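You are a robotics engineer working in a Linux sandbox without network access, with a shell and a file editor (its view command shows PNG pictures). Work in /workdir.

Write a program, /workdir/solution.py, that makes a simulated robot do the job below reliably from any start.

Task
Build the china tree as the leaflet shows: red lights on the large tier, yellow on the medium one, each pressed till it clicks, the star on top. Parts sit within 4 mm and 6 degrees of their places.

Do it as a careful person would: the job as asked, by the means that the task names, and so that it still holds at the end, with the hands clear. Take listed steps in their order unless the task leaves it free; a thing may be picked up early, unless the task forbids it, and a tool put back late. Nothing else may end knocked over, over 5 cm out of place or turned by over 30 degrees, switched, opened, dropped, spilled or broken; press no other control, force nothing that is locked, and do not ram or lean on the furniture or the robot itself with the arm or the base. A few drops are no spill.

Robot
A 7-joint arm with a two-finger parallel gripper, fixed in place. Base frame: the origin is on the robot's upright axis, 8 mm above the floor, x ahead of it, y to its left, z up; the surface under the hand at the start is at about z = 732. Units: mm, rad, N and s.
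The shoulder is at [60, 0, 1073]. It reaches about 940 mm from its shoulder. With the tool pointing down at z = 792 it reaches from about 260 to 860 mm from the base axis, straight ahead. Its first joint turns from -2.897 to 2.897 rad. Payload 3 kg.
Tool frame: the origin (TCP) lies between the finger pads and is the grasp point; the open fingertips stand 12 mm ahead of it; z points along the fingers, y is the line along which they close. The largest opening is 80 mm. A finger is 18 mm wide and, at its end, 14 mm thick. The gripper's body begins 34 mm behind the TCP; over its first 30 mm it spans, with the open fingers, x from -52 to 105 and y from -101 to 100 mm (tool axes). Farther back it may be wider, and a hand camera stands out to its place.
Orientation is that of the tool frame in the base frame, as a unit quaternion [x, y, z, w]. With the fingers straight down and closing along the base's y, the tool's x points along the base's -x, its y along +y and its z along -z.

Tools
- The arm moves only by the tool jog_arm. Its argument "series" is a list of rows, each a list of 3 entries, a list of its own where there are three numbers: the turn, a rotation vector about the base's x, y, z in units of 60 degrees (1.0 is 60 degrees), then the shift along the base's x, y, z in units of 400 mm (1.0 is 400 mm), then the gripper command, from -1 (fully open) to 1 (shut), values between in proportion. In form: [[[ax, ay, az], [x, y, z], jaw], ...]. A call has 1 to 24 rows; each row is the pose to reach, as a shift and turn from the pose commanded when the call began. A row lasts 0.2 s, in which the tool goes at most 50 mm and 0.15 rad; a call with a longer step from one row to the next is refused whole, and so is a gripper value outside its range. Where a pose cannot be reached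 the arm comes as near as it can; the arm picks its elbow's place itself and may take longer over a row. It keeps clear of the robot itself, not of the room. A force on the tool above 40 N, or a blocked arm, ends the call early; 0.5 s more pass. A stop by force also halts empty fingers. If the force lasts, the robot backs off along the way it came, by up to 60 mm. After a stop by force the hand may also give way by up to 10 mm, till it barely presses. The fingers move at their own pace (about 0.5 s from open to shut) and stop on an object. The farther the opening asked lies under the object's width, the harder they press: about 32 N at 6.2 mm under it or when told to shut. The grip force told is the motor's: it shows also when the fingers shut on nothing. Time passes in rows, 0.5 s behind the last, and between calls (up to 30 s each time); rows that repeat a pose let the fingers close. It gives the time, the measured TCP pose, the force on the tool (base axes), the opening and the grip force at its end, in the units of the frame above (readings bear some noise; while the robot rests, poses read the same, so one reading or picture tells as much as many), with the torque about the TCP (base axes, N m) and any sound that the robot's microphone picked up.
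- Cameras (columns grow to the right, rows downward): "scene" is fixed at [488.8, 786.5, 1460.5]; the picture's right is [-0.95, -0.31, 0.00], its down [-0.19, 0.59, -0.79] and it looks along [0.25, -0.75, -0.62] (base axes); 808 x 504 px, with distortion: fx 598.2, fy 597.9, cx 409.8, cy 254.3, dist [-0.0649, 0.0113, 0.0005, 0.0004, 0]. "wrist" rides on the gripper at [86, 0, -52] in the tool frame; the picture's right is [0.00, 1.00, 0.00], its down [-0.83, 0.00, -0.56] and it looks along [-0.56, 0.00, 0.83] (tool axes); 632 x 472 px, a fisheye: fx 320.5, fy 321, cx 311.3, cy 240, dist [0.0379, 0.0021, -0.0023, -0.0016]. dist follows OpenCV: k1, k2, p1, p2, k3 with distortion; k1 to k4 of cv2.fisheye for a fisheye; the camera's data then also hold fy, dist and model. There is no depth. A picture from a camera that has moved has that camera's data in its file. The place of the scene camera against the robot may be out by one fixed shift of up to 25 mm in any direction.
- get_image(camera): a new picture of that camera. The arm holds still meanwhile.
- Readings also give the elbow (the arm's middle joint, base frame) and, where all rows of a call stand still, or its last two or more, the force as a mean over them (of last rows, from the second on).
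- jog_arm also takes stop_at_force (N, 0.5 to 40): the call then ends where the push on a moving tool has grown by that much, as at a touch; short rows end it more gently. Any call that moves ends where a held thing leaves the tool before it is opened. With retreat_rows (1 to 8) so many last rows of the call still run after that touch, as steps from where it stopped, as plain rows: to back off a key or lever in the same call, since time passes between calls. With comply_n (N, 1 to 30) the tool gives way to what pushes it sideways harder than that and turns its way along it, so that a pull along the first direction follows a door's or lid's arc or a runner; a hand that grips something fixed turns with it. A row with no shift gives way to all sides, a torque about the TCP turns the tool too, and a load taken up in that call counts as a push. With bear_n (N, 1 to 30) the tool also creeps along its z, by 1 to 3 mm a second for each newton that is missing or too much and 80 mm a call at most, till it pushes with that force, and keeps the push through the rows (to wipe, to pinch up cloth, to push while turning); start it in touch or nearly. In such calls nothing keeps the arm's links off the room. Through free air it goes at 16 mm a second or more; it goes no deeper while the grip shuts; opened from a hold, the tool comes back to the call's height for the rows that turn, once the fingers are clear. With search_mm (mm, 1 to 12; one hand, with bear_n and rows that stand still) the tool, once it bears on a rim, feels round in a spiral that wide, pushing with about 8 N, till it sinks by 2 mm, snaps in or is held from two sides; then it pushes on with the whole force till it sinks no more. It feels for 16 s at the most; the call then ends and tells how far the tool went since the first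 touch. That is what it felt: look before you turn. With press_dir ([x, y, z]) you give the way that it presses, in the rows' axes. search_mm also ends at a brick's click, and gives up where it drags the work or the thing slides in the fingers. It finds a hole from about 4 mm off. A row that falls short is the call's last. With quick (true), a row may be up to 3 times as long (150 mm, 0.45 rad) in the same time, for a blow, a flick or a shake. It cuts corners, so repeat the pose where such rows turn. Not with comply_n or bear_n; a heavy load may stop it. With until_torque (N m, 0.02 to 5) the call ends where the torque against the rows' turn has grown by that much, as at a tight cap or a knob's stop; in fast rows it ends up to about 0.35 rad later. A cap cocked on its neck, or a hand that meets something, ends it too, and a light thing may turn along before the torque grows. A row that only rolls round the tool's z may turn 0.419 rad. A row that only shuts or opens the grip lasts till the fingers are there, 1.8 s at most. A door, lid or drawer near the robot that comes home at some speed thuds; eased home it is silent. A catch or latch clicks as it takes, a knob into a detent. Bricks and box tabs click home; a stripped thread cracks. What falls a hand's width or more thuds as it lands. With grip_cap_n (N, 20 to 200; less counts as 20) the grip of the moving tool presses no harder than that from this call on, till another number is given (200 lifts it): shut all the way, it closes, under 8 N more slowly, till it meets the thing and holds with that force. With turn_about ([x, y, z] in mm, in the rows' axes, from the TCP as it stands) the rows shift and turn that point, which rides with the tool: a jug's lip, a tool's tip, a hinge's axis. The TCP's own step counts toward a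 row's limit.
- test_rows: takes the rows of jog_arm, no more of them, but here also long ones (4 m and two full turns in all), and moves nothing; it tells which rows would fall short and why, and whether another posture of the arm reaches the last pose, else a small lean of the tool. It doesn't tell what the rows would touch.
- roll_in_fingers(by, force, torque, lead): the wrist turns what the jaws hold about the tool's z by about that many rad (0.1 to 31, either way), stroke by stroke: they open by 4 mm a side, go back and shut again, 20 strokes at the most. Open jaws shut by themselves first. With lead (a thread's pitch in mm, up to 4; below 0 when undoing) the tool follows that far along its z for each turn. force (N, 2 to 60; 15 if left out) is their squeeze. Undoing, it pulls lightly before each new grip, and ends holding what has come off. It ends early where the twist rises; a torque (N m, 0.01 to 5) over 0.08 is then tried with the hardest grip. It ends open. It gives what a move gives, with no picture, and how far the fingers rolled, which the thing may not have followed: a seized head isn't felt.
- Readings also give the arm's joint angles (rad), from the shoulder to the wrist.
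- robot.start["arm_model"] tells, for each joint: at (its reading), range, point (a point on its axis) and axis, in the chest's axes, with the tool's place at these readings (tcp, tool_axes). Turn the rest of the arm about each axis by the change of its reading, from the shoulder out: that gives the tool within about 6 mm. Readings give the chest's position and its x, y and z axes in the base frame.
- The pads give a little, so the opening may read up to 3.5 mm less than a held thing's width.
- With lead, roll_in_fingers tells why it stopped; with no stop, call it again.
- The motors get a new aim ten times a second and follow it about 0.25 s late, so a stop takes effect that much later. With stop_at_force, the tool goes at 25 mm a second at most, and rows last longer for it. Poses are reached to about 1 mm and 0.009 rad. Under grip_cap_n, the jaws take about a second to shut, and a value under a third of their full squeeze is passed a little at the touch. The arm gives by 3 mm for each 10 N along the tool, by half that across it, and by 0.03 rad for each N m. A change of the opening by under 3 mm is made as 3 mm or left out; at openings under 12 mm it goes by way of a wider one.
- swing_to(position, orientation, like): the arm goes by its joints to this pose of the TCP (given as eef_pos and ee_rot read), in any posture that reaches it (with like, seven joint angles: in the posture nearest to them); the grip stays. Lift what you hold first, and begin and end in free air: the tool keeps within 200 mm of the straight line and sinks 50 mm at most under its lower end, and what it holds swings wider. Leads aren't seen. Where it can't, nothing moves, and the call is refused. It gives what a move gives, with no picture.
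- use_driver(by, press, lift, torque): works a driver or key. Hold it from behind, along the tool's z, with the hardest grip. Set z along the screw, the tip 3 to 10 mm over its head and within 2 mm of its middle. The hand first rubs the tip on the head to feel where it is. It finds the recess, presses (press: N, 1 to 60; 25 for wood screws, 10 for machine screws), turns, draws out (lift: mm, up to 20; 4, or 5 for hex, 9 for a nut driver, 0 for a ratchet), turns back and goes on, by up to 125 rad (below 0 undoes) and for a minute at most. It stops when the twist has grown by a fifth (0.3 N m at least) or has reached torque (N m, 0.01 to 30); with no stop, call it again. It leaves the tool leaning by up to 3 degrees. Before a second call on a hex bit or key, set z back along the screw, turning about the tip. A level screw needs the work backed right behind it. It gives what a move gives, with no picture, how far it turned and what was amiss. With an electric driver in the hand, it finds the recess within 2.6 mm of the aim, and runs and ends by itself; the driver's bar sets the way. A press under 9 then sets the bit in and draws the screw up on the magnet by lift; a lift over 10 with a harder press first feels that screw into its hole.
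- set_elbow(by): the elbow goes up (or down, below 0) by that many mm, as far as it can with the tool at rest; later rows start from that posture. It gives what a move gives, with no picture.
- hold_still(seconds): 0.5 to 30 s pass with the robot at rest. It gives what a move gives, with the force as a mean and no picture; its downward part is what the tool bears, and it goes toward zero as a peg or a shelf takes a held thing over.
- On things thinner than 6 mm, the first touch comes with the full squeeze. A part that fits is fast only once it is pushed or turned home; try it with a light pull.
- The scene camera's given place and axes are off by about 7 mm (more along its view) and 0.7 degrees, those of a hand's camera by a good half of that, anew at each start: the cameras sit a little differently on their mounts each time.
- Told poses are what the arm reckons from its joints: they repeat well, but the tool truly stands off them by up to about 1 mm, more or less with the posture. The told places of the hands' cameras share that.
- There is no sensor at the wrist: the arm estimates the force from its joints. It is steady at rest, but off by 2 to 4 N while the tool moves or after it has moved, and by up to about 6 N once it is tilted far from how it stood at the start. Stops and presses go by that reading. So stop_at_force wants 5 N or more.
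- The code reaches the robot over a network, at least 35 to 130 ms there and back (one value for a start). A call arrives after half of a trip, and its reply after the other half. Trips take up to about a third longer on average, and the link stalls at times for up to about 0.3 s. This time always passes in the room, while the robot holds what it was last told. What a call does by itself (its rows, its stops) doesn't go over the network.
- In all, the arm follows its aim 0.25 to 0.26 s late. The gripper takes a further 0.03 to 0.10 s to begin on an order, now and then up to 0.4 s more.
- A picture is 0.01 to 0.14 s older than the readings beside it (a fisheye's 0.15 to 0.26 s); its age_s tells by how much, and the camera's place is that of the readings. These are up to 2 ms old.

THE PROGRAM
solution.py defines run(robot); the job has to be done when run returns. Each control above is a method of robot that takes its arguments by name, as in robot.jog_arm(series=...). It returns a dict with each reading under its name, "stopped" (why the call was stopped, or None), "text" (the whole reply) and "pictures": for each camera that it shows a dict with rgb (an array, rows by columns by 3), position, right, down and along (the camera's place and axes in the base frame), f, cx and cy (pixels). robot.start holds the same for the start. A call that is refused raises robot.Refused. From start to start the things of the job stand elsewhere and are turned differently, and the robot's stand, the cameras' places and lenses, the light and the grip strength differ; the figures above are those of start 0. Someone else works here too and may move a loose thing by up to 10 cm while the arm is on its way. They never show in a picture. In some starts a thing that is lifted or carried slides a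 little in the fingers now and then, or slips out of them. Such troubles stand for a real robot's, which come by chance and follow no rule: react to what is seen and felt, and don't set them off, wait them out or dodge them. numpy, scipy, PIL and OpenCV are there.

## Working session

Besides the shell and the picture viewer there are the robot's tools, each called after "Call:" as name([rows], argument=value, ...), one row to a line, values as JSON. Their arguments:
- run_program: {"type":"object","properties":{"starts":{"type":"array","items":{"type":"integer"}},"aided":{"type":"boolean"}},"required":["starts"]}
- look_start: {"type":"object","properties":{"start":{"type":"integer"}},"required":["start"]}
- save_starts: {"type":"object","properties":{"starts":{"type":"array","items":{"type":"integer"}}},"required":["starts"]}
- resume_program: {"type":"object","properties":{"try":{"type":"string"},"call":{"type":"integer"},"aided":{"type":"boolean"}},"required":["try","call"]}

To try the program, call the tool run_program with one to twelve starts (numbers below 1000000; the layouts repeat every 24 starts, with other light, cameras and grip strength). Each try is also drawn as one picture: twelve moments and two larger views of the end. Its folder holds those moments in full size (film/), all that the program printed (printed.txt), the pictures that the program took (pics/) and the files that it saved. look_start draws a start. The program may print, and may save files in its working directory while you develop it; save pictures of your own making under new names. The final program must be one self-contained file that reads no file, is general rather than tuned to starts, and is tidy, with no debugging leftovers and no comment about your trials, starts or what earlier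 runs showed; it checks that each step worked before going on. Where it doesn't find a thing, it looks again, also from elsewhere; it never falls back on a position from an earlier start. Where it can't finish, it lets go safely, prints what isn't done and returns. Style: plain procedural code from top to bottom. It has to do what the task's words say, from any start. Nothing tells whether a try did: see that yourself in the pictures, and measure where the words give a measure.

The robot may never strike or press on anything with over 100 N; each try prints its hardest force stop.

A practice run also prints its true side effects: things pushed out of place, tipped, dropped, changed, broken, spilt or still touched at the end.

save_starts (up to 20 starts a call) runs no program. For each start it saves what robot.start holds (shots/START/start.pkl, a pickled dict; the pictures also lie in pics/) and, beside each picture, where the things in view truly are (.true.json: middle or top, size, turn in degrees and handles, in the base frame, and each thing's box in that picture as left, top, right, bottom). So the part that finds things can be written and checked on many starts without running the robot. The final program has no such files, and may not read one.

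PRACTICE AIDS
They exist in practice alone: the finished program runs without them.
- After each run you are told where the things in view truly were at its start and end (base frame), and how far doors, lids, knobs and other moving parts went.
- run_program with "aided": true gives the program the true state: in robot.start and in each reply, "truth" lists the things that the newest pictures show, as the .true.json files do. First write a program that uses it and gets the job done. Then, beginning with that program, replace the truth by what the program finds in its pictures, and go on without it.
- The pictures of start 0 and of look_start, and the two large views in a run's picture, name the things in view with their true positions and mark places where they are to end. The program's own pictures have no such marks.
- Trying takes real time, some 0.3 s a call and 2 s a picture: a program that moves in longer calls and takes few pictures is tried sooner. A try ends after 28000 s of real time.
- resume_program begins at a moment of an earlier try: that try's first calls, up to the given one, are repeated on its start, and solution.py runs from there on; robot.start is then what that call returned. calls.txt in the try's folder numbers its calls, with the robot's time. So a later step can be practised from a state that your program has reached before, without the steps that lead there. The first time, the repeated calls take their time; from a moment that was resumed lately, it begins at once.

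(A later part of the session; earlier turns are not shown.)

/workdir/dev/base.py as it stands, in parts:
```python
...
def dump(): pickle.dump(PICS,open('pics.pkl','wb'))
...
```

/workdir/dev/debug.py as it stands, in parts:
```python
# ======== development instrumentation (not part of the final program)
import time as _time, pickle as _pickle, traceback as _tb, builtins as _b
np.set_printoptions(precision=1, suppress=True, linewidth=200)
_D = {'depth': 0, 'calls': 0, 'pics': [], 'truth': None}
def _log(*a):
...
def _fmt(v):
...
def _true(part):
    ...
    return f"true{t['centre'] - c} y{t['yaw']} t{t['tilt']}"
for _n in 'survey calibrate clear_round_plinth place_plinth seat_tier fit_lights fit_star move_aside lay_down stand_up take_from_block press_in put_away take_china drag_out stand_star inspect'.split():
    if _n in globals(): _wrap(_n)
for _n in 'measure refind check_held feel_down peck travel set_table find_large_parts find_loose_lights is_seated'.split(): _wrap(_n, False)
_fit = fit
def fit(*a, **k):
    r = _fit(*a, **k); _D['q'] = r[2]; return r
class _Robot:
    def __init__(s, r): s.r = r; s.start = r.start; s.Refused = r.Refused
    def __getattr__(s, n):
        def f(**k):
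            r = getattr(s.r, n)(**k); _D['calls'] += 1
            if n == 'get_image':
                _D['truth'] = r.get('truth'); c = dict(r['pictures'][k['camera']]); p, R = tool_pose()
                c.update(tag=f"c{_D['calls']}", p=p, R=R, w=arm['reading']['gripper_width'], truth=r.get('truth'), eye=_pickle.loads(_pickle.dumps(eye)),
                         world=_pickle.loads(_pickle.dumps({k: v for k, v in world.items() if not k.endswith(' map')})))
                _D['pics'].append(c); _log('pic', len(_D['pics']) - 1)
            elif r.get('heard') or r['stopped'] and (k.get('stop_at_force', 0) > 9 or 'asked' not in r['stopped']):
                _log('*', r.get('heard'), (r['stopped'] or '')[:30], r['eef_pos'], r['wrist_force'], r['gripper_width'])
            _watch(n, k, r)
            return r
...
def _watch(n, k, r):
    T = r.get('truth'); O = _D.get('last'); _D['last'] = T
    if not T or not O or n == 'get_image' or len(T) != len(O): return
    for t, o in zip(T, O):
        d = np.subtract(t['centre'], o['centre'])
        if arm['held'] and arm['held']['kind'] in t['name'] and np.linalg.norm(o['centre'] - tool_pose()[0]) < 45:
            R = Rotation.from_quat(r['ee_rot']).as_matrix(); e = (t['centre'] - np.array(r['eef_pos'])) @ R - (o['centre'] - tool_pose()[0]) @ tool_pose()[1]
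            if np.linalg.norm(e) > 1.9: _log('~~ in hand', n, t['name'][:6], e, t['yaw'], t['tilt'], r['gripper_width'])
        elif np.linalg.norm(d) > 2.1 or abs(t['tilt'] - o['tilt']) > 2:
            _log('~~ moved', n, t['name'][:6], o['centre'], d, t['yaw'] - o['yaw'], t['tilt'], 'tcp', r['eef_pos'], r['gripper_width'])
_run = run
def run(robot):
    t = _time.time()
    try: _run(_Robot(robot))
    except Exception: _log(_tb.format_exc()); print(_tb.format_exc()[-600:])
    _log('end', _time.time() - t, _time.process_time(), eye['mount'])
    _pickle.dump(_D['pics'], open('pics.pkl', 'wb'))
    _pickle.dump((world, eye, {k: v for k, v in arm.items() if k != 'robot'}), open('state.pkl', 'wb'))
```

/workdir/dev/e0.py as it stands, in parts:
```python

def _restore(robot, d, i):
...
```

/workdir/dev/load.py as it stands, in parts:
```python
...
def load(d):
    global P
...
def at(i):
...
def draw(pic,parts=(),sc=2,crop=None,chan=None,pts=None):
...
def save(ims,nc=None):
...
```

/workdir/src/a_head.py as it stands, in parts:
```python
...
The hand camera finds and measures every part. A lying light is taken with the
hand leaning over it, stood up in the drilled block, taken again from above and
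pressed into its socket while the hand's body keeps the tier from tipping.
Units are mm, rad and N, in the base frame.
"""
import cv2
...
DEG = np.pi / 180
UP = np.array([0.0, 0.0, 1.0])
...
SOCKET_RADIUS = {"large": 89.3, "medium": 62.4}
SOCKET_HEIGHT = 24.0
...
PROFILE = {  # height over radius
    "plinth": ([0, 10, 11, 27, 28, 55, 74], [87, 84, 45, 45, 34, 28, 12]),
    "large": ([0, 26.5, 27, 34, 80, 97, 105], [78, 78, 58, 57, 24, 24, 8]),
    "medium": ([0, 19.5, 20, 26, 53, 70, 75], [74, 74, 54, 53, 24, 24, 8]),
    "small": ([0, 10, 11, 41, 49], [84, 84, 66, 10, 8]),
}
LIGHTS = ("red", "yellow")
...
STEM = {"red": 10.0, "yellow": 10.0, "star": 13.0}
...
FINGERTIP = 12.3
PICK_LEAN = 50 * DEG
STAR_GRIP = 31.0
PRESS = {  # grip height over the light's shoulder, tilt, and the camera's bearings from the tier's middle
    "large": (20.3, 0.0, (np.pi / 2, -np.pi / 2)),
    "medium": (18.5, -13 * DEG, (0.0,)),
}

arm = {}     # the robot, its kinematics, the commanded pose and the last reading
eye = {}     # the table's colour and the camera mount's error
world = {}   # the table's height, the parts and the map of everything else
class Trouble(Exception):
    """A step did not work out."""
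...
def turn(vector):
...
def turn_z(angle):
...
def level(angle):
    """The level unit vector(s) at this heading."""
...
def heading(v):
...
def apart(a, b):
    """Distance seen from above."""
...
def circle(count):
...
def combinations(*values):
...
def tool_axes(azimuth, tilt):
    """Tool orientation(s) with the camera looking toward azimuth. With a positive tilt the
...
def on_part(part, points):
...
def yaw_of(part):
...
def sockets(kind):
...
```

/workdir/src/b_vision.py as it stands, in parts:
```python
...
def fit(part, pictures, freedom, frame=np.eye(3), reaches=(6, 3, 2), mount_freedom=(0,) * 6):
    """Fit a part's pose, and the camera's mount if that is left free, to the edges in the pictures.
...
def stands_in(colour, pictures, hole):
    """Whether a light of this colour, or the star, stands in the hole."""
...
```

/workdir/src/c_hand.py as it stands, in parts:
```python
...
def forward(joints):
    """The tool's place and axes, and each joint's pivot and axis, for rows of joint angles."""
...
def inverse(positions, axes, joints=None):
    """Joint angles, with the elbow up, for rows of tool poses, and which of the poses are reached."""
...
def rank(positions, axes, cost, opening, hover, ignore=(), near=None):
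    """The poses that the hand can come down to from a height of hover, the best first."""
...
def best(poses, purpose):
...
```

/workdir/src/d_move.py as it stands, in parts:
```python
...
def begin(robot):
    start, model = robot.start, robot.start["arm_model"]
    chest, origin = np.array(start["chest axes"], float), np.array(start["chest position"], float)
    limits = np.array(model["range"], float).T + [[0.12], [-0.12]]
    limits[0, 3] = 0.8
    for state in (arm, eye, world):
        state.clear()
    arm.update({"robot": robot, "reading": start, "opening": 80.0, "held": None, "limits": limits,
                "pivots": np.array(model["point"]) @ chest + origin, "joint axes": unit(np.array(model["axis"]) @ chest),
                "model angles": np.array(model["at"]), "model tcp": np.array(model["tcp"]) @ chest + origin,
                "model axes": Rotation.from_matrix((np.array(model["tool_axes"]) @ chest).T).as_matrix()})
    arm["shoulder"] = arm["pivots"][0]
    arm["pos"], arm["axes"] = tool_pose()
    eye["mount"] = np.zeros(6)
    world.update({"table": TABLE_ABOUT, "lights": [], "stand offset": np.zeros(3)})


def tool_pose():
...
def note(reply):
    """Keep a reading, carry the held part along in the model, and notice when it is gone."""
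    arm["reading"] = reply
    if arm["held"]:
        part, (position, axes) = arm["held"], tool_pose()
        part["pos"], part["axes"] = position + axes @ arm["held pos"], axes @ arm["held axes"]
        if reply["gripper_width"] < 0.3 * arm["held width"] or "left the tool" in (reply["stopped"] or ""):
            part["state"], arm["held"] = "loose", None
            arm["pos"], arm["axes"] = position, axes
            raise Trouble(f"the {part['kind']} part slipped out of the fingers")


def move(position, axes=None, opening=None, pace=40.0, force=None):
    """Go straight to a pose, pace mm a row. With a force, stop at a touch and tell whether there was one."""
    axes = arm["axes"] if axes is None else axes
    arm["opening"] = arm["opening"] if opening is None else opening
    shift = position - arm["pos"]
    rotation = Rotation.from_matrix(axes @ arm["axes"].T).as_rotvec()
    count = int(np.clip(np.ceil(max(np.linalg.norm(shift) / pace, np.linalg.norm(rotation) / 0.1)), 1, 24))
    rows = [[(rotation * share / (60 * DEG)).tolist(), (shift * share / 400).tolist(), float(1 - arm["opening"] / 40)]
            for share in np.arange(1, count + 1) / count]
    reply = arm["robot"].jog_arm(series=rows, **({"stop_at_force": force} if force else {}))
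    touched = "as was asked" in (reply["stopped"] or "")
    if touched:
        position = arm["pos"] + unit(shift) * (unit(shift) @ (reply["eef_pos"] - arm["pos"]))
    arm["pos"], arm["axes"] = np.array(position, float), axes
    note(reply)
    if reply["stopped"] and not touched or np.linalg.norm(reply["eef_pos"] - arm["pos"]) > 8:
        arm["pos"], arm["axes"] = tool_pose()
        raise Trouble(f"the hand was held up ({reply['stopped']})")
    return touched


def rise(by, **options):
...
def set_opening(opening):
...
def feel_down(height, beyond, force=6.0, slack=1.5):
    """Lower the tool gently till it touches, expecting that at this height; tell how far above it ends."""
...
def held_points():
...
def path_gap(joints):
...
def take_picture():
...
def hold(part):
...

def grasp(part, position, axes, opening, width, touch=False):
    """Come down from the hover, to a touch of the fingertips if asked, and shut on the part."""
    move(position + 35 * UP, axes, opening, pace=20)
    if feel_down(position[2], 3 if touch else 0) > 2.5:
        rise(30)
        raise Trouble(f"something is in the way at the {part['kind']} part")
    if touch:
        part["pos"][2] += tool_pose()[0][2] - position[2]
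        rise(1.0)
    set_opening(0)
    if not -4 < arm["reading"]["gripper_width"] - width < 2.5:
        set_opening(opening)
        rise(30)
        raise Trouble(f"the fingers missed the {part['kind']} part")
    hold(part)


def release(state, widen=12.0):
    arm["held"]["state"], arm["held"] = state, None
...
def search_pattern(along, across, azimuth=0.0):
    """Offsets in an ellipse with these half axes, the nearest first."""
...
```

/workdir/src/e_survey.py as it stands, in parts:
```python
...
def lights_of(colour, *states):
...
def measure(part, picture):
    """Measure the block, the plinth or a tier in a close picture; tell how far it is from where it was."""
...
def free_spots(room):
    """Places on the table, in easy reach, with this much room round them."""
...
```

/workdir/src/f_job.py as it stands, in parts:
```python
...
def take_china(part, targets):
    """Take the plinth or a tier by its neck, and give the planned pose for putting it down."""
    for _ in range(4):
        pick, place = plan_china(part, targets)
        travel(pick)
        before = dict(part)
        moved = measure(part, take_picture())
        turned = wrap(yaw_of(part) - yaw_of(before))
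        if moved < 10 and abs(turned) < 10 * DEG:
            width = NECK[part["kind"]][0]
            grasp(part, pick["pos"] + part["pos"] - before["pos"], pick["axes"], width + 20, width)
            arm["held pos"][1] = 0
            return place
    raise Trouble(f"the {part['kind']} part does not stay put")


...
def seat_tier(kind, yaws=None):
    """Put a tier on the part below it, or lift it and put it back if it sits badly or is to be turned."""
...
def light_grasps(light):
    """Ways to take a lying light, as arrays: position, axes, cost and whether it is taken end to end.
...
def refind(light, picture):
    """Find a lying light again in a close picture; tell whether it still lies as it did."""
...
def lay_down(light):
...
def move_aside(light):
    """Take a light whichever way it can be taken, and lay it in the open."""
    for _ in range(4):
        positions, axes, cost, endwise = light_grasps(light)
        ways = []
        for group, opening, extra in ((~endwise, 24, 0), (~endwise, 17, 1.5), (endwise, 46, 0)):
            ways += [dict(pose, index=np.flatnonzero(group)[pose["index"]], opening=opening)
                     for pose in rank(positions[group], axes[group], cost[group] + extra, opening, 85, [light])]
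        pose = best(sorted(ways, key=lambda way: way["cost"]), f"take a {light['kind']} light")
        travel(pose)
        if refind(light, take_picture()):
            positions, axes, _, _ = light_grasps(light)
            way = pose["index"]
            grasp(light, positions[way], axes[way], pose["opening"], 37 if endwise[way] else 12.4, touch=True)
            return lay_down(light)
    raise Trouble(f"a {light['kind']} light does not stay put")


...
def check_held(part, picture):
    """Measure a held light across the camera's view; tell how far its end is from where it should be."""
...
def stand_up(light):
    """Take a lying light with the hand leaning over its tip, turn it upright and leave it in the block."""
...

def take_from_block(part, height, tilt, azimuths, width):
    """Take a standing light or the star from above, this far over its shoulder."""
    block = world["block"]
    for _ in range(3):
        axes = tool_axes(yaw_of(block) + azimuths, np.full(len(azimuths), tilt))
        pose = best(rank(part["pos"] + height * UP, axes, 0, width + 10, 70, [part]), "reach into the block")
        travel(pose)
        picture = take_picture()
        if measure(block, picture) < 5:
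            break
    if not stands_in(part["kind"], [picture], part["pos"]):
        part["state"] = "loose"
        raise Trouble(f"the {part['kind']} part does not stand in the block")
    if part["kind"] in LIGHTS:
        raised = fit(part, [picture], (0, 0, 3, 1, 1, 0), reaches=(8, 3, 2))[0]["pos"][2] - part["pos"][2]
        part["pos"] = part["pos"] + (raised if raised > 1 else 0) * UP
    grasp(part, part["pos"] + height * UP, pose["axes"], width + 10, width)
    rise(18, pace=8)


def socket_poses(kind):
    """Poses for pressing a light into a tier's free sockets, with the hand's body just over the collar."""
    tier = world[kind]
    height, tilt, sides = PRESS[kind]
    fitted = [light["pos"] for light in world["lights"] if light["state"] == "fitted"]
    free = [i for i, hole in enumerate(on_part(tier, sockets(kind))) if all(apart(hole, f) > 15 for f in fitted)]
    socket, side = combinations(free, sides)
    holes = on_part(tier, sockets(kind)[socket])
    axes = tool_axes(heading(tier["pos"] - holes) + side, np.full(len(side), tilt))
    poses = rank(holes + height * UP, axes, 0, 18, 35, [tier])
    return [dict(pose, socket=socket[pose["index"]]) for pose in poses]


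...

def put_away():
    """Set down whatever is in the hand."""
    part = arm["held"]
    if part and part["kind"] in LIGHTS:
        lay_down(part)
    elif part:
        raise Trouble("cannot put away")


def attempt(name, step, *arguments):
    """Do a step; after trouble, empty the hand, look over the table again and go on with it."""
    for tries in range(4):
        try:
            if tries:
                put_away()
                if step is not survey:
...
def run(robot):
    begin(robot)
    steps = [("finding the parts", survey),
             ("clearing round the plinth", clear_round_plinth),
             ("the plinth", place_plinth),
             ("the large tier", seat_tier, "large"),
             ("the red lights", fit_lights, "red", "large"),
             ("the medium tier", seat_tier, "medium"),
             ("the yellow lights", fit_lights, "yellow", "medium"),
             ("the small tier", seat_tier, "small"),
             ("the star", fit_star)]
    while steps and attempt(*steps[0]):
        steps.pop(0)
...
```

```bash
cd /workdir && cat > /tmp/ed.py <<'E'
import re
def sub(f,a,b):
    s=open(f).read(); assert s.count(a)==1,(f,a,s.count(a)); open(f,'w').write(s.replace(a,b))
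def fn(f,name,new):
    s=open(f).read(); m=re.search(r'^def %s\(.*?(?=^\S|\Z)'%name,s,re.S|re.M); assert m,name
    open(f,'w').write(s[:m.start()]+(new.strip('\n')+'\n\n\n' if new else '')+s[m.end():])
E
cp /tmp/ed.py dev/ed.py; cat > /tmp/a.py <<'E'
exec(open('dev/ed.py').read())
A,B,C,D,S,F=['src/'+n for n in 'a_head.py b_vision.py c_hand.py d_move.py e_survey.py f_job.py'.split()]
sub(A,'''hand leaning over it, stood up in the drilled block, taken again from above and
pressed into its socket while the hand's body keeps the tier from tipping.
''','''hand leaning over it, stood up in the drilled block, taken again from above and
set into its socket. One fingertip then presses it home while the other holds
the tier down, which would tip otherwise.
''')
sub(A,'''STAR_GRIP = 31.0
PRESS = {  # grip height over the light's shoulder, tilt, and the camera's bearings from the tier's middle
    "large": (20.3, 0.0, (np.pi / 2, -np.pi / 2)),
    "medium": (18.5, -13 * DEG, (0.0,)),
}
''','''LIGHT_GRIP = 15.5
STAR_GRIP = 31.0
LEDGE = {  # where a fingertip holds a tier down (toward the socket, up), and the opening that spans to the socket
    "large": (33.0, 58.0, 39.0),
    "medium": (-24.0, 54.0, 78.0),
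}
''')
sub(D,'''    arm["reading"] = reply
''','''    arm["reading"] = reply
    arm["clicks"] += "snap" in str(reply.get("heard"))
''')
sub(D,'"held": None, "limits"','"held": None, "clicks": 0, "limits"')
sub(D,'pace=40.0, force=None):','pace=40.0, force=None, give=8.0):')
sub(D,'arm["pos"]) > 8:','arm["pos"]) > give:')
fn(D,'travel','''
def swing(position, axes, joints, splits=3):
    """Go to a pose by the joints; a way that the arm refuses is tried in halves."""
    try:
        reply = arm["robot"].swing_to(position=position.tolist(), like=joints.tolist(),
                                      orientation=Rotation.from_matrix(axes).as_quat().tolist())
    except arm["robot"].Refused:
        if not splits:
            raise
        middle = (joints + arm["reading"]["joint angles"]) / 2
        positions, tools, _, _ = forward(middle[None])
        swing(positions[0], tools[0], middle, splits - 1)
        return swing(position, axes, joints, splits - 1)
    arm["pos"], arm["axes"] = position, axes
    note(reply)
    if reply["stopped"]:
        arm["pos"], arm["axes"] = tool_pose()
        raise Trouble(f"the arm was held up ({reply['stopped']})")


def travel(pose):
    """Go up as far as is needed, swing over, and come down to hover over the pose."""
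    ends = np.array([arm["pos"], pose["pos"] + pose["hover"] * UP])
    axes = np.array([arm["axes"], pose["axes"]])
    joints = np.array([arm["reading"]["joint angles"], pose["joints"]])
    for floor in world["table"] + np.arange(60, 480, 20):
        raised = np.maximum(ends, [-np.inf, -np.inf, floor])
        joints, reached = inverse(raised, axes, joints)
        raised[~reached] = forward(joints)[0][~reached]
        if path_gap(np.linspace(*joints, 40)) > 15:
            break
    else:
        raise Trouble("no free way for the arm")
    if raised[0, 2] > ends[0, 2] + 0.5:
        move(raised[0], pace=25)
    if not arm["held"] and arm["opening"] < 77:
        set_opening(80)
    swing(raised[1], axes[1], joints[1])
    if raised[1, 2] > ends[1, 2] + 0.5:
        move(ends[1], pace=25)
''')
fn(D,'grasp','''
def grasp(part, position, axes, opening, width, touch=False):
    """Come down from the hover, to a touch of the fingertips if asked, and shut; tell whether the part is held."""
    hover = arm["pos"]
    move(position + 35 * UP, axes, opening, pace=20)
    above = feel_down(position[2], 3 if touch else 0)
    if above < 2.5:
        if touch:
            rise(1.0)
        set_opening(0)
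        if -4 < arm["reading"]["gripper_width"] - width < 2.5:
            part["pos"] = part["pos"] + touch * above * UP
            hold(part)
            return True
        set_opening(opening)
    rise(hover[2] - arm["pos"][2], pace=15)
    return False
''')
sub(F,'''            grasp(part, pick["pos"] + part["pos"] - before["pos"], pick["axes"], width + 20, width)
            arm["held pos"][1] = 0
            return place
    raise Trouble(f"the {part['kind']} part does not stay put")''','''            if grasp(part, pick["pos"] + part["pos"] - before["pos"], pick["axes"], width + 20, width):
                arm["held pos"][1] = 0
                return place
    raise Trouble(f"the {part['kind']} part cannot be taken")''')
sub(F,'''            grasp(light, positions[way], axes[way], pose["opening"], 37 if endwise[way] else 12.4, touch=True)
            return lay_down(light)
    raise Trouble(f"a {light['kind']} light does not stay put")''','''            if grasp(light, positions[way], axes[way], pose["opening"], 37 if endwise[way] else 12.4, touch=True):
                return lay_down(light)
    raise Trouble(f"a {light['kind']} light cannot be taken")''')
sub(F,'''            if refind(light, take_picture()):
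                break
    else:
        raise Trouble(f"a {light['kind']} light cannot be taken")
    positions, axes, _, _ = light_grasps(light)
    grasp(light, positions[0], axes[0], 22, 12.4, touch=True)
''','''            if refind(light, take_picture()):
                positions, axes, _, _ = light_grasps(light)
                if grasp(light, positions[0], axes[0], 22, 12.4, touch=True):
                    break
    else:
        raise Trouble(f"a {light['kind']} light cannot be taken")
''')
fn(F,'take_from_block','''
def take_from_block(part, height, tilt, azimuths, width):
    """Take a standing light or the star from above, this far over its shoulder."""
    block = world["block"]
    for _ in range(4):
        axes = tool_axes(yaw_of(block) + azimuths, np.full(len(azimuths), tilt))
        pose = best(rank(part["pos"] + height * UP, axes, 0, width + 10, 70, [part]), "reach into the block")
        travel(pose)
        picture = take_picture()
        if measure(block, picture) > 5:
            continue
        if not stands_in(part["kind"], [picture], part["pos"]):
            part["state"] = "loose"
            break
        if grasp(part, part["pos"] + height * UP, pose["axes"], width + 10, width):
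            return rise(18, pace=8)
    raise Trouble(f"the {part['kind']} part cannot be taken from the block")
''')
fn(F,'socket_poses','''
def lever(tier, socket, side, tip):
    """The tool pose with one fingertip on the tier's ledge and the other this high over a socket."""
    radius, height, opening = LEDGE[tier["kind"]]
    span = SOCKET_RADIUS[tier["kind"]] - radius
    outward = level(circle(4)[socket])
    rock = turn(np.cross(UP, outward) * np.arcsin((height - SOCKET_HEIGHT - tip) / span))
    position = radius * outward + height * UP + rock @ ((span - 7 - opening / 2) * outward + FINGERTIP * UP)
    yaw = turn_z(yaw_of(tier))
    return tier["pos"] + yaw @ position, yaw @ rock @ tool_axes(heading(outward) + side * np.pi / 2, 0)


def lever_poses(tier, socket):
    positions, axes = (np.array(column) for column in zip(*[lever(tier, socket, side, 36) for side in (1, -1)]))
    poses = rank(positions, axes, 0, LEDGE[tier["kind"]][2], 45, [tier] + lights_on(tier))
    return [dict(pose, side=(1, -1)[pose["index"]]) for pose in poses]


def lights_on(tier):
    return [light for light in world["lights"] if light["state"] == "fitted" and light["holder"] == tier["kind"]]


def socket_poses(tier):
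    """Poses for setting a light into those free sockets at which it can be pressed home."""
    taken = [light["socket"] for light in lights_on(tier)]
    free = [socket for socket in range(4) if socket not in taken and lever_poses(tier, socket)]
    if not free:
        return []
    socket, azimuth = combinations(free, yaw_of(tier) + circle(8))
    holes = on_part(tier, sockets(tier["kind"])[socket])
    poses = rank(holes + (LIGHT_GRIP + 5) * UP, tool_axes(azimuth, 0), 0, 20, 45)
    return [dict(pose, socket=socket[pose["index"]]) for pose in poses]
''')
fn(F,'press_in','''
def set_in_socket(light, tier):
    """Push the held light's stem just far enough into a free socket to stay there."""
    for _ in range(3):
        pose = best(socket_poses(tier), "reach a socket")
        travel(pose)
        rise(-25, pace=12)
        picture = take_picture()
        if measure(tier, picture) < 5:
            break
    socket = sockets(tier["kind"])[pose["socket"]]
    for offset in search_pattern(3.3, 1.7, heading(pose["axes"][:, 0]))[:7]:
        if check_held(light, picture) > 2.5:
            raise Trouble("a light has slid in the fingers")
        mouth = tool_pose()[0] + on_part(tier, socket) - light["pos"] + offset + STEM[light["kind"]] * UP
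        move(mouth + 3 * UP, pace=10)
        move(mouth + 5.5 * pressing(), pace=2)
        tipped, _, quality = fit(tier, [take_picture()], (3, 3, 3, 3, 3, 3), reaches=(12, 6, 3, 2))
        if quality > 0.6 and light["pos"][2] - on_part(tipped, socket)[2] < STEM[light["kind"]] - 2:
            release("fitted", 8)
            light.update(pos=on_part(tier, socket), axes=np.eye(3), holder=tier["kind"], socket=pose["socket"])
            return rise(30, pace=10)
        move(mouth + 15 * UP, pace=5)
        picture = take_picture()
        measure(tier, picture)
    raise Trouble(f"a {light['kind']} light does not go into its socket")


def pressing():
    """The way to drive the yielding arm so that it pushes straight down."""
    return -UP - 0.3 * level(heading(arm["pos"] - arm["shoulder"]))


def press_home(light, tier):
    """Bear on the tier's ledge with one finger, and rock the hand so that the other presses the light till it clicks."""
    for _ in range(3):
        pose = best(lever_poses(tier, light["socket"]), "press a light")
        travel(pose)
        picture = take_picture()
        if measure(tier, picture) < 5:
            break
    if not stands_in(light["kind"], [picture], light["pos"] + 5 * UP):
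        light["state"] = "loose"
        raise Trouble(f"a {light['kind']} light does not stand in its socket")
    stroke = [lever(tier, light["socket"], pose["side"], tip) for tip in (36, 34.5, 26)]
    clicks = arm["clicks"]
    move(stroke[0][0] + 30 * UP, stroke[0][1], LEDGE[tier["kind"]][2], pace=5)
    above = feel_down(stroke[0][0][2], 4)
    for depth in (11, 12, 13, 13, 13) if abs(above) < 3 else ():
        for (position, axes), pace in zip(stroke[1:], (3, 0.6)):
            move(position + above * UP + depth * pressing(), axes, pace=pace, give=20)
        if arm["clicks"] > clicks:
            light["clicked"] = True
            break
    move(stroke[0][0] + max(above, 0) * UP, stroke[0][1], pace=5)
    rise(30, pace=15)
    if not light.get("clicked"):
        raise Trouble(f"a {light['kind']} light does not click")
''')
fn(F,'fit_lights','''
def fit_light(colour, kind):
    """Bring one more light of this colour onto its tier, from wherever the last try left it."""
    tier = world[kind]
    if all(light.get("clicked") for light in lights_on(tier)):
        if not socket_poses(tier):
            seat_tier(kind, [yaw_of(tier) + np.pi])
        if not lights_of(colour, "standing"):
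            lying = sorted(lights_of(colour, "loose"), key=lambda light: apart(light["pos"], world["block"]["pos"]))
            if not lying:
                raise Trouble(f"a {colour} light is missing")
            stand_up(lying[0])
        light = lights_of(colour, "standing")[0]
        take_from_block(light, LIGHT_GRIP, 0, circle(24), 12.4)
        set_in_socket(light, tier)
    press_home(next(light for light in lights_on(tier) if not light.get("clicked")), tier)
''')
fn(F,'put_away','''
def put_away():
    """Set whatever is in the hand down on a free spot of the table."""
    part = arm["held"]
    if not part:
        return
    spots = free_spots(PROFILE[part["kind"]][0][-1] + 15 if part["kind"] in PROFILE else 70)
    index, yaw = combinations(np.argsort(apart(spots, arm["pos"]))[:20], circle(12))
    height = -(held_points() @ arm["axes"][2]).min()
    poses = rank(spots[index] + max(height, 16) * UP, turn_z(yaw) @ arm["axes"], 0, 80, 40)
    travel(best(poses, f"put the {part['kind']} part down"))
    feel_down(poses[0]["pos"][2], 6, 9, 8)
    release("loose", 20)
    rise(70, pace=20)
''')
sub(F,'("the red lights", fit_lights, "red", "large"),','*[(f"red light {number}", fit_light, "red", "large") for number in (1, 2, 3, 4)],')
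sub(F,'("the yellow lights", fit_lights, "yellow", "medium"),','*[(f"yellow light {number}", fit_light, "yellow", "medium") for number in (1, 2, 3, 4)],')
G='dev/debug.py'
sub(G,'fit_lights fit_star','fit_light set_in_socket press_home fit_star')
sub(G,"is_seated'.split()","is_seated grasp'.split()")
sub(G,'''    r = _fit(*a, **k); _D['q'] = r[2]; return r''','''    r = _fit(*a, **k); _D['q'] = r[2]
    if k.get('reaches', (0,))[0] >= 12: _log('fit', _fmt(r[0]), f'q{r[2]:.2f}', _true(r[0]), arm['held']['pos'][2] - on_part(r[0], sockets(r[0]['kind']))[apart(on_part(r[0], sockets(r[0]['kind'])), arm['pos']).argmin(), 2].round(1) if arm['held'] and arm['held']['kind'] in LIGHTS else '')
    return r''')
sub(G,'''            elif r.get('heard') or r['stopped'] and''','''            elif r.get('heard') or np.linalg.norm(r['wrist_force']) > 12 or r['stopped'] and''')
sub(G,'''r['wrist_force'], r['gripper_width'])
''','''r['wrist_force'], r['gripper_width'], *[f"{t['name'][:3]}{t['centre'][2]:.0f}/{t['tilt']}" for t in r.get('truth') or [] if np.linalg.norm(np.subtract(t['centre'], r['eef_pos'])) < 75])
''')
sub(G,'''    for t, o in zip(T, O):
''','''    if [t['name'] for t in T] != [t['name'] for t in O]: return
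    for t, o in zip(T, O):
''')
sub(G,'''_run = run
''','''_attempt = attempt
_D['states'] = {}; _D['step'] = 0
def attempt(name, *a):
    _D['step'] += 1
    if _RESUME:
        if _D['step'] < _RESUME[1]: return True
        if _D['step'] == _RESUME[1]:
            w, e, m = _pickle.loads(_zlib.decompress(_pickle.load(open(f'/workdir/runs/{_RESUME[0]}/states.pkl', 'rb'))[_RESUME[1]]))
            world.update(w); eye.update(e); arm.update(m)
    _D['states'][_D['step']] = _zlib.compress(_pickle.dumps((dict(world, **{k: v.astype(np.float16) for k, v in world.items() if k.endswith(' map')}), eye, {k: v for k, v in arm.items() if k != 'robot'})), 1)
    _log('== step', _D['step'], name)
    return _attempt(name, *a)
_run = run
''')
sub(G,"builtins as _b","builtins as _b, zlib as _zlib\n_RESUME = None")
sub(G,"    _pickle.dump(_D['pics']","    _pickle.dump(_D['states'], open('states.pkl', 'wb'))\n    _pickle.dump(_D['pics']")
E
python /tmp/a.py; echo "A,B,C,D,S,F=['src/'+n for n in 'a_head.py b_vision.py c_hand.py d_move.py e_survey.py f_job.py'.split()]; G='dev/debug.py'" >> dev/ed.py
cat > mk.sh <<'E'
#!/bin/bash
cd /workdir; cat src/*.py | sed -e :a -e '/^\n*$/{$d;N;ba' -e '}' > solution.py
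if [ "$1" != final ]; then cat dev/debug.py >> solution.py; [ -n "$1" ] && echo "_RESUME = ('$1', $2)" >> solution.py && grep "== step $2 " runs/$1/log.txt; fi
python -c "import ast;ast.parse(open('solution.py').read())"
E
./mk.sh; df -h . | tail -1
```

```text
/dev/vda        252G  2.2G   79G   3% /
```

Call:
run_program(starts=[0,2], aided=true)

```text
start 0: the program ran to its end; ended at 572 s after 417 calls; force stops 2, the hardest at 40 N; side effects: ct red1 is still touched; picture: runs/022_start0/film.png
truly, at the start (base frame, mm): china tree plinth middle [677.0, 57.0, 776.0], turned -90.0 degrees; large tree tier middle [680.0, 318.0, 771.0], turned 12.0 degrees; medium tree tier middle [701.0, -122.0, 769.0], turned -89.0 degrees; small tree tier middle [680.0, -352.0, 774.0], turned -41.0 degrees; tree star middle [542.0, -241.0, 773.0], turned -95.0 degrees; red tree light middle [512.0, -334.0, 738.0], turned 40.0 degrees; red tree light middle [868.0, -222.0, 738.0], turned 155.0 degrees; red tree light middle [406.0, -123.0, 738.0], turned -153.0 degrees; red tree light middle [537.0, 87.0, 738.0], turned 133.0 degrees; yellow tree light middle [824.0, 62.0, 738.0], turned -166.0 degrees; yellow tree light middle [472.0, 16.0, 738.0], turned -60.0 degrees; yellow tree light middle [558.0, 146.0, 738.0], turned -128.0 degrees; yellow tree light middle [443.0, -277.0, 738.0], turned 172.0 degrees; drilled teak block middle [549.0, -159.0, 742.0], turned -95.0 degrees
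truly, at the end (base frame, mm): china tree plinth middle [677.0, 57.0, 776.0], turned -90.0 degrees; large tree tier middle [677.0, 57.0, 805.0], turned 5.0 degrees; medium tree tier middle [701.0, -122.0, 769.0], turned -89.0 degrees; red tree light middle [588.0, 207.0, 739.0], turned 105.0 degrees; red tree light middle [608.0, 114.0, 824.0], turned -25.0 degrees; red tree light middle [553.0, 220.0, 739.0], turned -70.0 degrees; red tree light middle [474.0, 266.0, 738.0], turned -150.0 degrees; yellow tree light middle [472.0, 16.0, 738.0], turned -60.0 degrees; yellow tree light middle [530.0, 323.0, 738.0], turned 60.0 degrees; drilled teak block middle [549.0, -160.0, 742.0], turned -95.0 degrees; china tree leaflet middle [977.0, 254.0, 865.0], turned -93.0 degrees
finding the parts: the hand was held up (stopped in row 15: the force on the tool passed its limit at 40 N (the readings are from after the stop); the commanded pose is now the measured one)
the large tier: the large part slipped out of the fingers
the large tier: the hand was held up (stopped in row 1: the force on the tool passed its limit at 40 N (the readings are from after the stop); the commanded pose is now the measured one)
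red light 1: the large part is not where it was
red light 1: the large part is not where it was
red light 1: the red part slipped out of the fingers
red light 1: the large part is not where it was
Not done: red light 1, red light 2, red light 3, red light 4, the medium tier, yellow light 1, yellow light 2, yellow light 3, yellow light 4, the small tier, the star

start 2: the program ran to its end; ended at 407 s after 317 calls; force stops 0; side effects: none; picture: runs/022_start2/film.png
truly, at the start (base frame, mm): china tree plinth middle [244.0, 488.0, 778.0], turned 122.0 degrees; large tree tier middle [150.0, 767.0, 773.0], turned -132.0 degrees; medium tree tier middle [625.0, 656.0, 771.0], turned 137.0 degrees; small tree tier middle [762.0, 350.0, 776.0], turned -72.0 degrees; tree star middle [557.0, 295.0, 775.0], turned -48.0 degrees; red tree light middle [263.0, 284.0, 741.0], turned -73.0 degrees; red tree light middle [313.0, 314.0, 741.0], turned 28.0 degrees; red tree light middle [605.0, 506.0, 741.0], turned 117.0 degrees; red tree light middle [402.0, 538.0, 741.0], turned -47.0 degrees; yellow tree light middle [457.0, 551.0, 741.0], turned 55.0 degrees; yellow tree light middle [614.0, 374.0, 741.0], turned -31.0 degrees; yellow tree light middle [397.0, 328.0, 741.0], turned 89.0 degrees; yellow tree light middle [467.0, 279.0, 741.0], turned -66.0 degrees
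truly, at the end (base frame, mm): china tree plinth middle [244.0, 488.0, 778.0], turned 122.0 degrees; large tree tier middle [243.0, 487.0, 807.0], turned -111.0 degrees; medium tree tier middle [625.0, 656.0, 771.0], turned 137.0 degrees; small tree tier middle [762.0, 350.0, 776.0], turned -72.0 degrees; tree star middle [557.0, 295.0, 775.0], turned -48.0 degrees; red tree light middle [263.0, 284.0, 741.0], turned -73.0 degrees; red tree light middle [59.0, 494.0, 753.0], turned 42.0 degrees; red tree light middle [325.0, 523.0, 802.0], turned 11.0 degrees; red tree light middle [656.0, 167.0, 741.0], turned 29.0 degrees; yellow tree light middle [457.0, 551.0, 741.0], turned 55.0 degrees; yellow tree light middle [614.0, 374.0, 741.0], turned -31.0 degrees; yellow tree light middle [397.0, 328.0, 741.0], turned 89.0 degrees; yellow tree light middle [467.0, 279.0, 741.0], turned -66.0 degrees
finding the parts: it found no way there; nothing moved
red light 2: the large part is not where it was
red light 2: it found no way there; nothing moved
red light 2: it found no way there; nothing moved
red light 2: it found no way there; nothing moved
Not done: red light 2, red light 3, red light 4, the medium tier, yellow light 1, yellow light 2, yellow light 3, yellow light 4, the small tier, the star
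```

```bash
cd /workdir && ./lg 022_start0 0 420 'feel_down\|refind\|grasp\|lay_down\|move_aside\|find_loose\|peck\|measure block' | cut -c1-170
```

```text
 0 == step 1 finding the parts
 0 survey 
 18 calibrate 
 24 * None stopped in row 15: the force o [453.6, -132.6, 744.6] [-0.5, 1.4, 1.1] 14.1 red738/90
 24 survey 
 44 calibrate 
 62 == step 2 clearing round the plinth
 62 clear_round_plinth 
 75 ~~ moved jog_arm red tr [479.0, 269.0, 739.0] [-5. -3. -1.] -9.0 90 tcp [480.0, 266.1, 745.6] 23.0
 92 ~~ moved jog_arm yellow [530.0, -456.0, 739.0] [ 4. -2. -1.] -200.0 90 tcp [529.9, -455.1, 745.9] 23.0
 109 ~~ moved jog_arm yellow [528.0, 319.0, 738.0] [2. 4. 0.] 0.0 90 tcp [529.7, 317.1, 745.4] 23.0
 110 == step 3 the plinth
 110 place_plinth 
 115 measure plinth@[676.4 55.6 732.4]/0.0/0.0 -> 6.47 q0.92 true[0.6 1.4 0.1] y-90.0 t0
 115 == step 4 the large tier
 115 seat_tier large
 118 measure plinth@[676.1 55.7 732.4]/0.0/0.0 -> 0.32 q0.92 true[0.9 1.3 0.1] y-90.0 t0
 118 take_china large@[678.5 316.4 732.4]/55.0/0.0 [(array([676.1, 55.7, 766.4]), array([[ 0.6, -0.8, 0. ],
 
 121 measure large@[680.5 316.8 732.1]/56.8/0.2 -> 2.00 q0.90 true[-0.6 1.2 -0.1] y12.0 t0
 125 * None stopped in row 5: the held thi [680.3, 316.8, 902.9] [-0.3, 0.0, 0.3] 0.0
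 125 ~~ in hand jog_arm large [ 1.5 2.2 99. ] 12.0 0 0.0
 125 survey 
 145 seat_tier large
 148 measure plinth@[676.3 55.4 732.4]/0.0/0.0 -> 0.37 q0.99 true[0.7 1.6 0.1] y-90.0 t0
 148 take_china large@[680.5 318.4 732.4]/55.0/0.0 [(array([676.3, 55.4, 766.4]), array([[ 0.6, -0.8, 0. ],
 
 151 measure large@[669.6 248.9 732.3]/55.6/0.2 -> 70.36 q0.95 true[-0.6 1. -0.3] y11.0 t0
 154 measure large@[669.3 248.7 732. ]/55.6/0.2 -> 0.26 q0.93 true[-0.2 1.3 0. ] y11.0 t0
 157 * None stopped in row 1: the force on [669.7, 249.3, 802.8] [-0.7, -0.2, 0.3] 68.2 lar771/0
 157 survey 
 158 ~~ moved jog_arm large [669.0, 250.0, 771.0] [ 0. 0. 28.] 0.0 0 tcp [670.0, 249.7, 832.4] 53.8
 159 ~~ moved jog_arm large [669.0, 250.0, 799.0] [ 0. 1. -28.] -1.0 0 tcp [670.1, 249.8, 832.6] 79.7
 177 seat_tier large
 180 measure plinth@[676.1 55.7 732.4]/0.0/0.0 -> 0.40 q1.00 true[0.9 1.3 0.1] y-90.0 t0
 180 take_china large@[669.3 248.7 732. ]/55.6/0.2 [(array([676.1, 55.7, 766.4]), array([[ 0.6, -0.8, 0. ],
 
 183 measure large@[669.7 249.4 731.8]/55.5/0.4 -> 0.76 q0.92 true[-0.5 1.6 0.2] y10.0 t0
 191 fit large@[674.9 55.6 835.1]/49.9/0.1 q0.89 true[ 0.1 1.5 -0.1] y5.0 t0 
 198 measure large@[676.6 55.3 766. ]/50.2/0.2 -> 0.34 q0.93 true[ 0.5 1.7 -0. ] y5.0 t0
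 198 is_seated large -> True 
 198 == step 5 red light 1
 198 fit_light red large
 198 stand_up red@[ 414.1 -120.7 738.6]/-156.0/90.0
 210 check_held red@[534.9 -72.5 834.6]/54.9/0.2 -> 0.56 q0.37 true[ 1.1 0.6 -0.1] y-124.0 t1
 214 take_from_block red@[534.9 -74.3 752.3]/0.0/0.0 15.50 0 12.40
 222 set_in_socket red@[535.2 -74.2 771.4]/-0.2/0.0 large@[676.6 55.3 766. ]/50.2/0.2
 227 !! measure large@[676.6 55.3 766. ]/50.2/0.2 Trouble('the large part is not where it was')
 233 survey 
 252 fit_light red large
 252 stand_up red@[ 504.8 -341.8 738.6]/40.0/90.0
 265 ~~ moved jog_arm red tr [481.0, -407.0, 739.0] [-3. 4. -1.] 0.0 90 tcp [477.4, -408.7, 745.4] 23.0
 283 check_held red@[535.6 -73. 835.8]/55.3/0.1 -> 0.51 q0.43 true[ 0.4 -0. -0.3] y-170.0 t1
 284 ~~ in hand jog_arm red tr [ 0.9 -0.3 1.7] -170.0 1 10.9
 287 take_from_block red@[535.3 -74.5 752.5]/0.0/0.0 15.50 0 12.40
 295 set_in_socket red@[535.2 -74.2 770. ]/-0.1/0.0 large@[676.6 55.3 766. ]/50.2/0.2
 300 !! measure large@[676.6 55.3 766. ]/50.2/0.2 Trouble('the large part is not where it was')
 306 ~~ moved jog_arm red tr [604.0, 218.0, 788.0] [-17. -8. -48.] 283.0 88 tcp [603.7, 217.6, 797.0] 31.0
 306 ~~ moved jog_arm red tr [603.0, 218.0, 751.0] [-49. -2. -12.] 62.0 94 tcp [603.7, 217.6, 797.0] 31.0
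 307 ~~ moved jog_arm red tr [587.0, 210.0, 740.0] [ 1. -3. -1.] -4.0 90 tcp [603.1, 217.0, 866.6] 31.0
 307 ~~ moved jog_arm red tr [554.0, 216.0, 739.0] [-1. 4. 0.] -3.0 90 tcp [603.1, 217.0, 866.6] 31.0
 307 survey 
 326 fit_light red large
 326 stand_up red@[ 876.1 -227.3 738.6]/156.0/90.0
 339 ~~ moved jog_arm red tr [479.0, -408.0, 738.0] [-3. 5. 0.] 176.0 90 tcp [478.0, -408.1, 748.4] 22.4
 340 ~~ moved jog_arm red tr [476.0, -403.0, 738.0] [ 1. -3. 1.] 0.0 90 tcp [477.8, -407.8, 768.9] 22.4
 351 * thud the held thing left the tool; [494.1, -325.7, 870.7] [3.2, 1.8, 3.0] 0.0
 351 ~~ in hand swing_to red tr [-119.6 -34.1 58.7] 95.0 90 0.0
 351 survey 
 370 fit_light red large
 370 stand_up red@[ 565.5 -327.5 738.6]/-176.0/90.0
 374 ~~ moved jog_arm christ [976.0, -291.0, 800.0] [ -21. -169. -8.] -12.0 0 tcp [560.0, -326.5, 783.0] 23.7
 374 ~~ moved jog_arm christ [955.0, -460.0, 792.0] [ 21. 169. 8.] 12.0 0 tcp [560.0, -326.5, 783.0] 23.7
 378 ~~ moved jog_arm christ [955.0, -460.0, 792.0] [ 21. 169. 8.] 12.0 0 tcp [559.6, -326.2, 852.4] 10.9
 378 ~~ moved jog_arm christ [976.0, -291.0, 800.0] [ -21. -169. -8.] -12.0 0 tcp [559.6, -326.2, 852.4] 10.9
 383 ~~ moved jog_arm red tr [504.0, -407.0, 738.0] [ 2. -3. 1.] 0.0 90 tcp [500.2, -409.3, 748.2] 22.7
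 399 check_held red@[535.9 -73.2 835.8]/55.4/0.1 -> 0.33 q0.57 true[ 1.1 1.2 -0.3] y-20.0 t1
 402 ~~ moved jog_arm red tr [537.0, -73.0, 763.0] [-1. 0. -2.] 0.0 0 tcp [530.2, -82.0, 767.3] 19.8
 403 take_from_block red@[535.2 -74.6 752.4]/0.0/0.0 15.50 0 12.40
 411 set_in_socket red@[535.3 -73.7 770.9]/-0.2/0.0 large@[676.6 55.3 766. ]/50.2/0.2
 416 !! measure large@[676.6 55.3 766. ]/50.2/0.2 Trouble('the large part is not where it was')
 416 end 343.3807966709137 32.796735928 [ 2.9 -2. 2.3 0.1 -0.1 -0. ]
```

```bash
cd /workdir && ./lg 022_start2 0 420 'feel_down\|refind\|grasp\|lay_down\|move_aside\|find_loose\|peck\|measure block\|~~ moved jog_arm \(red\|yel\)' | cut -c1-170 | sed -n '/step 5/,$p'; grep -B2 Refused runs/022_start2/log.txt | sed 's/  */ /g' | cut -c1-160; grep -E '^ (227|300|416) .*pic' runs/022_start0/log.txt; grep -A8 'set_in_socket' runs/022_start2/log.txt | grep pic
```

```text
 111 == step 5 red light 1
 111 fit_light red large
 111 stand_up red@[608.3 496.8 740.7]/116.0/90.0
 120 ~~ moved swing_to christ [904.0, 565.0, 802.0] [ 106. -133. -8.] -12.0 0 tcp [709.3, 193.3, 854.7] 11.1
 120 ~~ moved swing_to christ [1010.0, 432.0, 794.0] [-106. 133. 8.] 12.0 0 tcp [709.3, 193.3, 854.7] 11.1
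 139 check_held red@[430.1 406.3 837.3]/-178.3/0.3 -> 0.15 q0.46 true[-0.1 0.7 0.2] y14.0 t0
 143 take_from_block red@[430.9 406.6 754.6]/0.0/0.0 15.50 0 12.40
 151 set_in_socket red@[431. 406.5 772.1]/-0.0/0.0 large@[243.7 487.2 767.8]/24.5/0.1
 156 measure large@[244.2 487. 768.3]/24.5/0.1 -> 0.51 q1.00 true[-0.2 1. -0.3] y-111.0 t0
 156 check_held red@[325.1 524. 816.3]/-2.8/0.4 -> 0.35 q0.74 true[-0.1 -0. 0.2] y11.0 t0
 160 fit large@[243.6 486.9 768.5]/24.0/0.2 q1.00 true[0.3 0. 0.5] y-111.0 t0 7.022407913108509
 162 press_home red@[325.5 524. 792.2]/0.0/0.0 large@[244.2 487. 768.3]/24.5/0.1
 167 measure large@[243.3 487. 768. ]/23.9/0.1 -> 0.85 q0.89 true[ 0.7 -0. 0. ] y-111.0 t0
 170 * None [300.5, 512.0, 839.0] [4.2, 0.7, 22.2] 38.9 lar807/0 red808/1
 171 * snap [302.9, 512.7, 835.1] [1.9, -1.6, 25.1] 39.4 lar808/0 red801/0
 173 == step 6 red light 2
 173 fit_light red large
 173 stand_up red@[305.3 308.5 740.7]/28.0/90.0
 207 check_held red@[430. 405.2 836.2]/-178.2/0.5 -> 0.31 q0.51 true[0. 0.9 0.3] y46.0 t1
 211 take_from_block red@[430.7 406.7 754.4]/0.0/0.0 15.50 0 12.40
 219 set_in_socket red@[430.6 406.3 772.3]/-0.0/0.0 large@[243.3 487. 768. ]/23.9/0.1
 225 !! measure large@[243.3 487. 768. ]/23.9/0.1 Trouble('the large part is not where it was')
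 231 survey 
 255 survey 
 278 survey 
 301 end 252.53097438812256 23.103657482 [-2.8 -3. -1.6 0.1 0.1 -0.5]
 37 travel pose[-153.9 613.7 1084.5] q[ 1.9 0.1 0. 2.1 0. 0.4 -3.1] c1.1 -> None 
 39 pic 10
 41 !! travel pose[-223.6 387.2 1084.5] q[ 2.2 -0.4 -0. 2.7 0. 0.3 -3.1] c0.2 Refused('it found no way there; nothing moved')
--
 251 travel pose[-153.9 613.7 1084.5] q[ 1.9 0.1 0. 2.1 0. 0.4 -3.1] c0.1 -> None 
 253 pic 44
 255 !! travel pose[-223.6 387.2 1084.5] q[ 2.2 -0.4 -0. 2.7 0. 0.3 -3.1] c0.2 Refused('it found no way there; nothing moved')
--
 274 travel pose[-153.9 613.7 1084.5] q[ 1.9 0.1 0. 2.1 0. 0.4 -3.1] c0.1 -> None 
 276 pic 51
 278 !! travel pose[-223.6 387.2 1084.5] q[ 2.2 -0.4 -0. 2.7 0. 0.3 -3.1] c0.2 Refused('it found no way there; nothing moved')
--
 297 travel pose[-153.9 613.7 1084.5] q[ 1.9 0.1 0. 2.1 0. 0.4 -3.1] c0.1 -> None 
 299 pic 58
 301 !! travel pose[-223.6 387.2 1084.5] q[ 2.2 -0.4 -0. 2.7 0. 0.3 -3.1] c0.2 Refused('it found no way there; nothing moved')
 227   pic 45
 300   pic 57
 416   pic 76
 156   pic 29
 160   pic 30
 225   pic 37
```

```bash
cd /workdir && cat > dev/e1.py <<'E'
def _run(robot):
    _restore(robot,'022_start2',10)
    _log(arm['pos'],np.array(arm['reading']['joint angles']),arm['reading']['elbow'])
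    t=np.array([-223.6,387.2,1084.5]); A=tool_axes(heading(t-arm['shoulder'])+np.pi,-0.55)
    rv=Rotation.from_matrix(A@arm['axes'].T).as_rotvec()
    _log(robot.test_rows(series=[[(rv*s/(60*DEG)).tolist(),((t-arm['pos'])*s/400).tolist(),-1] for s in (.25,.5,.75,1)])['text'][:500])
    move(t,A); _log(arm['reading']['eef_pos'],arm['reading']['joint angles'],arm['reading']['elbow'])
    cv2.imwrite('sc.png',robot.get_image(camera='scene')['pictures']['scene']['rgb'][:,:,::-1])
E
./mk.sh; cat dev/e0.py dev/e1.py >> solution.py; cat > /tmp/a.py <<'E'
exec(open('dev/load.py').read())
ims=[]
for d,I in (('022_start0',[45]),('022_start2',[29,30,37])):
    load(d)
    for i in I:
        pic=at(i); t=world['large']; ims.append(draw(pic,[t],1)); print(fit(t,[pic],(3,3,1,.5,.5,3))[2])
save(ims,2)
E
python /tmp/a.py
```

```text
0.0
1.0
1.0
0.0
```

Call:
resume_program(try="022_start2", call=41)

```text
start 2: the program ran to its end; ended at 62 s after 2 calls; force stops 0; side effects: none; picture: runs/023_start2/film.png
truly, at the start (base frame, mm): china tree plinth middle [244.0, 488.0, 778.0], turned 122.0 degrees; large tree tier middle [150.0, 767.0, 773.0], turned -132.0 degrees; medium tree tier middle [625.0, 656.0, 771.0], turned 137.0 degrees; small tree tier middle [762.0, 350.0, 776.0], turned -72.0 degrees; tree star middle [557.0, 295.0, 775.0], turned -48.0 degrees; red tree light middle [263.0, 284.0, 741.0], turned -73.0 degrees; red tree light middle [313.0, 314.0, 741.0], turned 28.0 degrees; red tree light middle [605.0, 506.0, 741.0], turned 117.0 degrees; red tree light middle [402.0, 538.0, 741.0], turned -47.0 degrees; yellow tree light middle [457.0, 551.0, 741.0], turned 55.0 degrees; yellow tree light middle [614.0, 374.0, 741.0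], turned -31.0 degrees; yellow tree light middle [397.0, 328.0, 741.0], turned 89.0 degrees; yellow tree light middle [467.0, 279.0, 741.0], turned -66.0 degrees
truly, at the end (base frame, mm): china tree plinth middle [244.0, 488.0, 778.0], turned 122.0 degrees; large tree tier middle [150.0, 767.0, 773.0], turned -132.0 degrees; medium tree tier middle [625.0, 656.0, 771.0], turned 137.0 degrees; small tree tier middle [762.0, 350.0, 776.0], turned -72.0 degrees; tree star middle [557.0, 295.0, 775.0], turned -48.0 degrees; red tree light middle [263.0, 284.0, 741.0], turned -73.0 degrees; red tree light middle [313.0, 314.0, 741.0], turned 28.0 degrees; red tree light middle [605.0, 506.0, 741.0], turned 117.0 degrees; red tree light middle [402.0, 538.0, 741.0], turned -47.0 degrees; yellow tree light middle [457.0, 551.0, 741.0], turned 55.0 degrees; yellow tree light middle [614.0, 374.0, 741.0], turned -31.0 degrees; yellow tree light middle [397.0, 328.0, 741.0], turned 89.0 degrees; yellow tree light middle [467.0, 279.0, 741.0], turned -66.0 degrees
))
         ~~~~^^^^^^^^^^^^^^^
  File "solution.py", line 1533, in _run
    _log(robot.test_rows(series=[[(rv*s/(60*DEG)).tolist(),((t-arm['pos'])*s/400).tolist(),-1] for s in (.25,.5,.75,1)])['text'][:500])
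         ~~~~~~~~~~~~~~~^^^^^^^^^^^^^^^^^^^^^^^^^^^^^^^^^^^^^^^^^^^^^^^^^^^^^^^^^^^^^^^^^^^^^^^^^^^^^^^^^^^^^^^^^^^^^^^^
  File "solution.py", line 1474, in f
    elif r.get('heard') or np.linalg.norm(r['wrist_force']) > 12 or r['stopped'] and (k.get('stop_at_force', 0) > 9 or 'asked' not in r['stopped']):
                                          ~^^^^^^^^^^^^^^^
KeyError: 'wrist_force'
```

```bash
cd /workdir && cat runs/023*/log.txt
```

```text
   1 [-193.   529.5 1094.4] [ 1.9 -0.1  0.2  2.3  0.   0.4 -3.2] [34.0, 43.1, 1395.9]
   2 Traceback (most recent call last):
  File "solution.py", line 1505, in run
    try: _run(_Robot(robot))
         ~~~~^^^^^^^^^^^^^^^
  File "solution.py", line 1533, in _run
    _log(robot.test_rows(series=[[(rv*s/(60*DEG)).tolist(),((t-arm['pos'])*s/400).tolist(),-1] for s in (.25,.5,.75,1)])['text'][:500])
         ~~~~~~~~~~~~~~~^^^^^^^^^^^^^^^^^^^^^^^^^^^^^^^^^^^^^^^^^^^^^^^^^^^^^^^^^^^^^^^^^^^^^^^^^^^^^^^^^^^^^^^^^^^^^^^^
  File "solution.py", line 1474, in f
    elif r.get('heard') or np.linalg.norm(r['wrist_force']) > 12 or r['stopped'] and (k.get('stop_at_force', 0) > 9 or 'asked' not in r['stopped']):
                                          ~^^^^^^^^^^^^^^^
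KeyError: 'wrist_force'

   2 end 0.6230888366699219 0.36000867 [-2.8 -3.  -1.6  0.1  0.1 -0.5]
```

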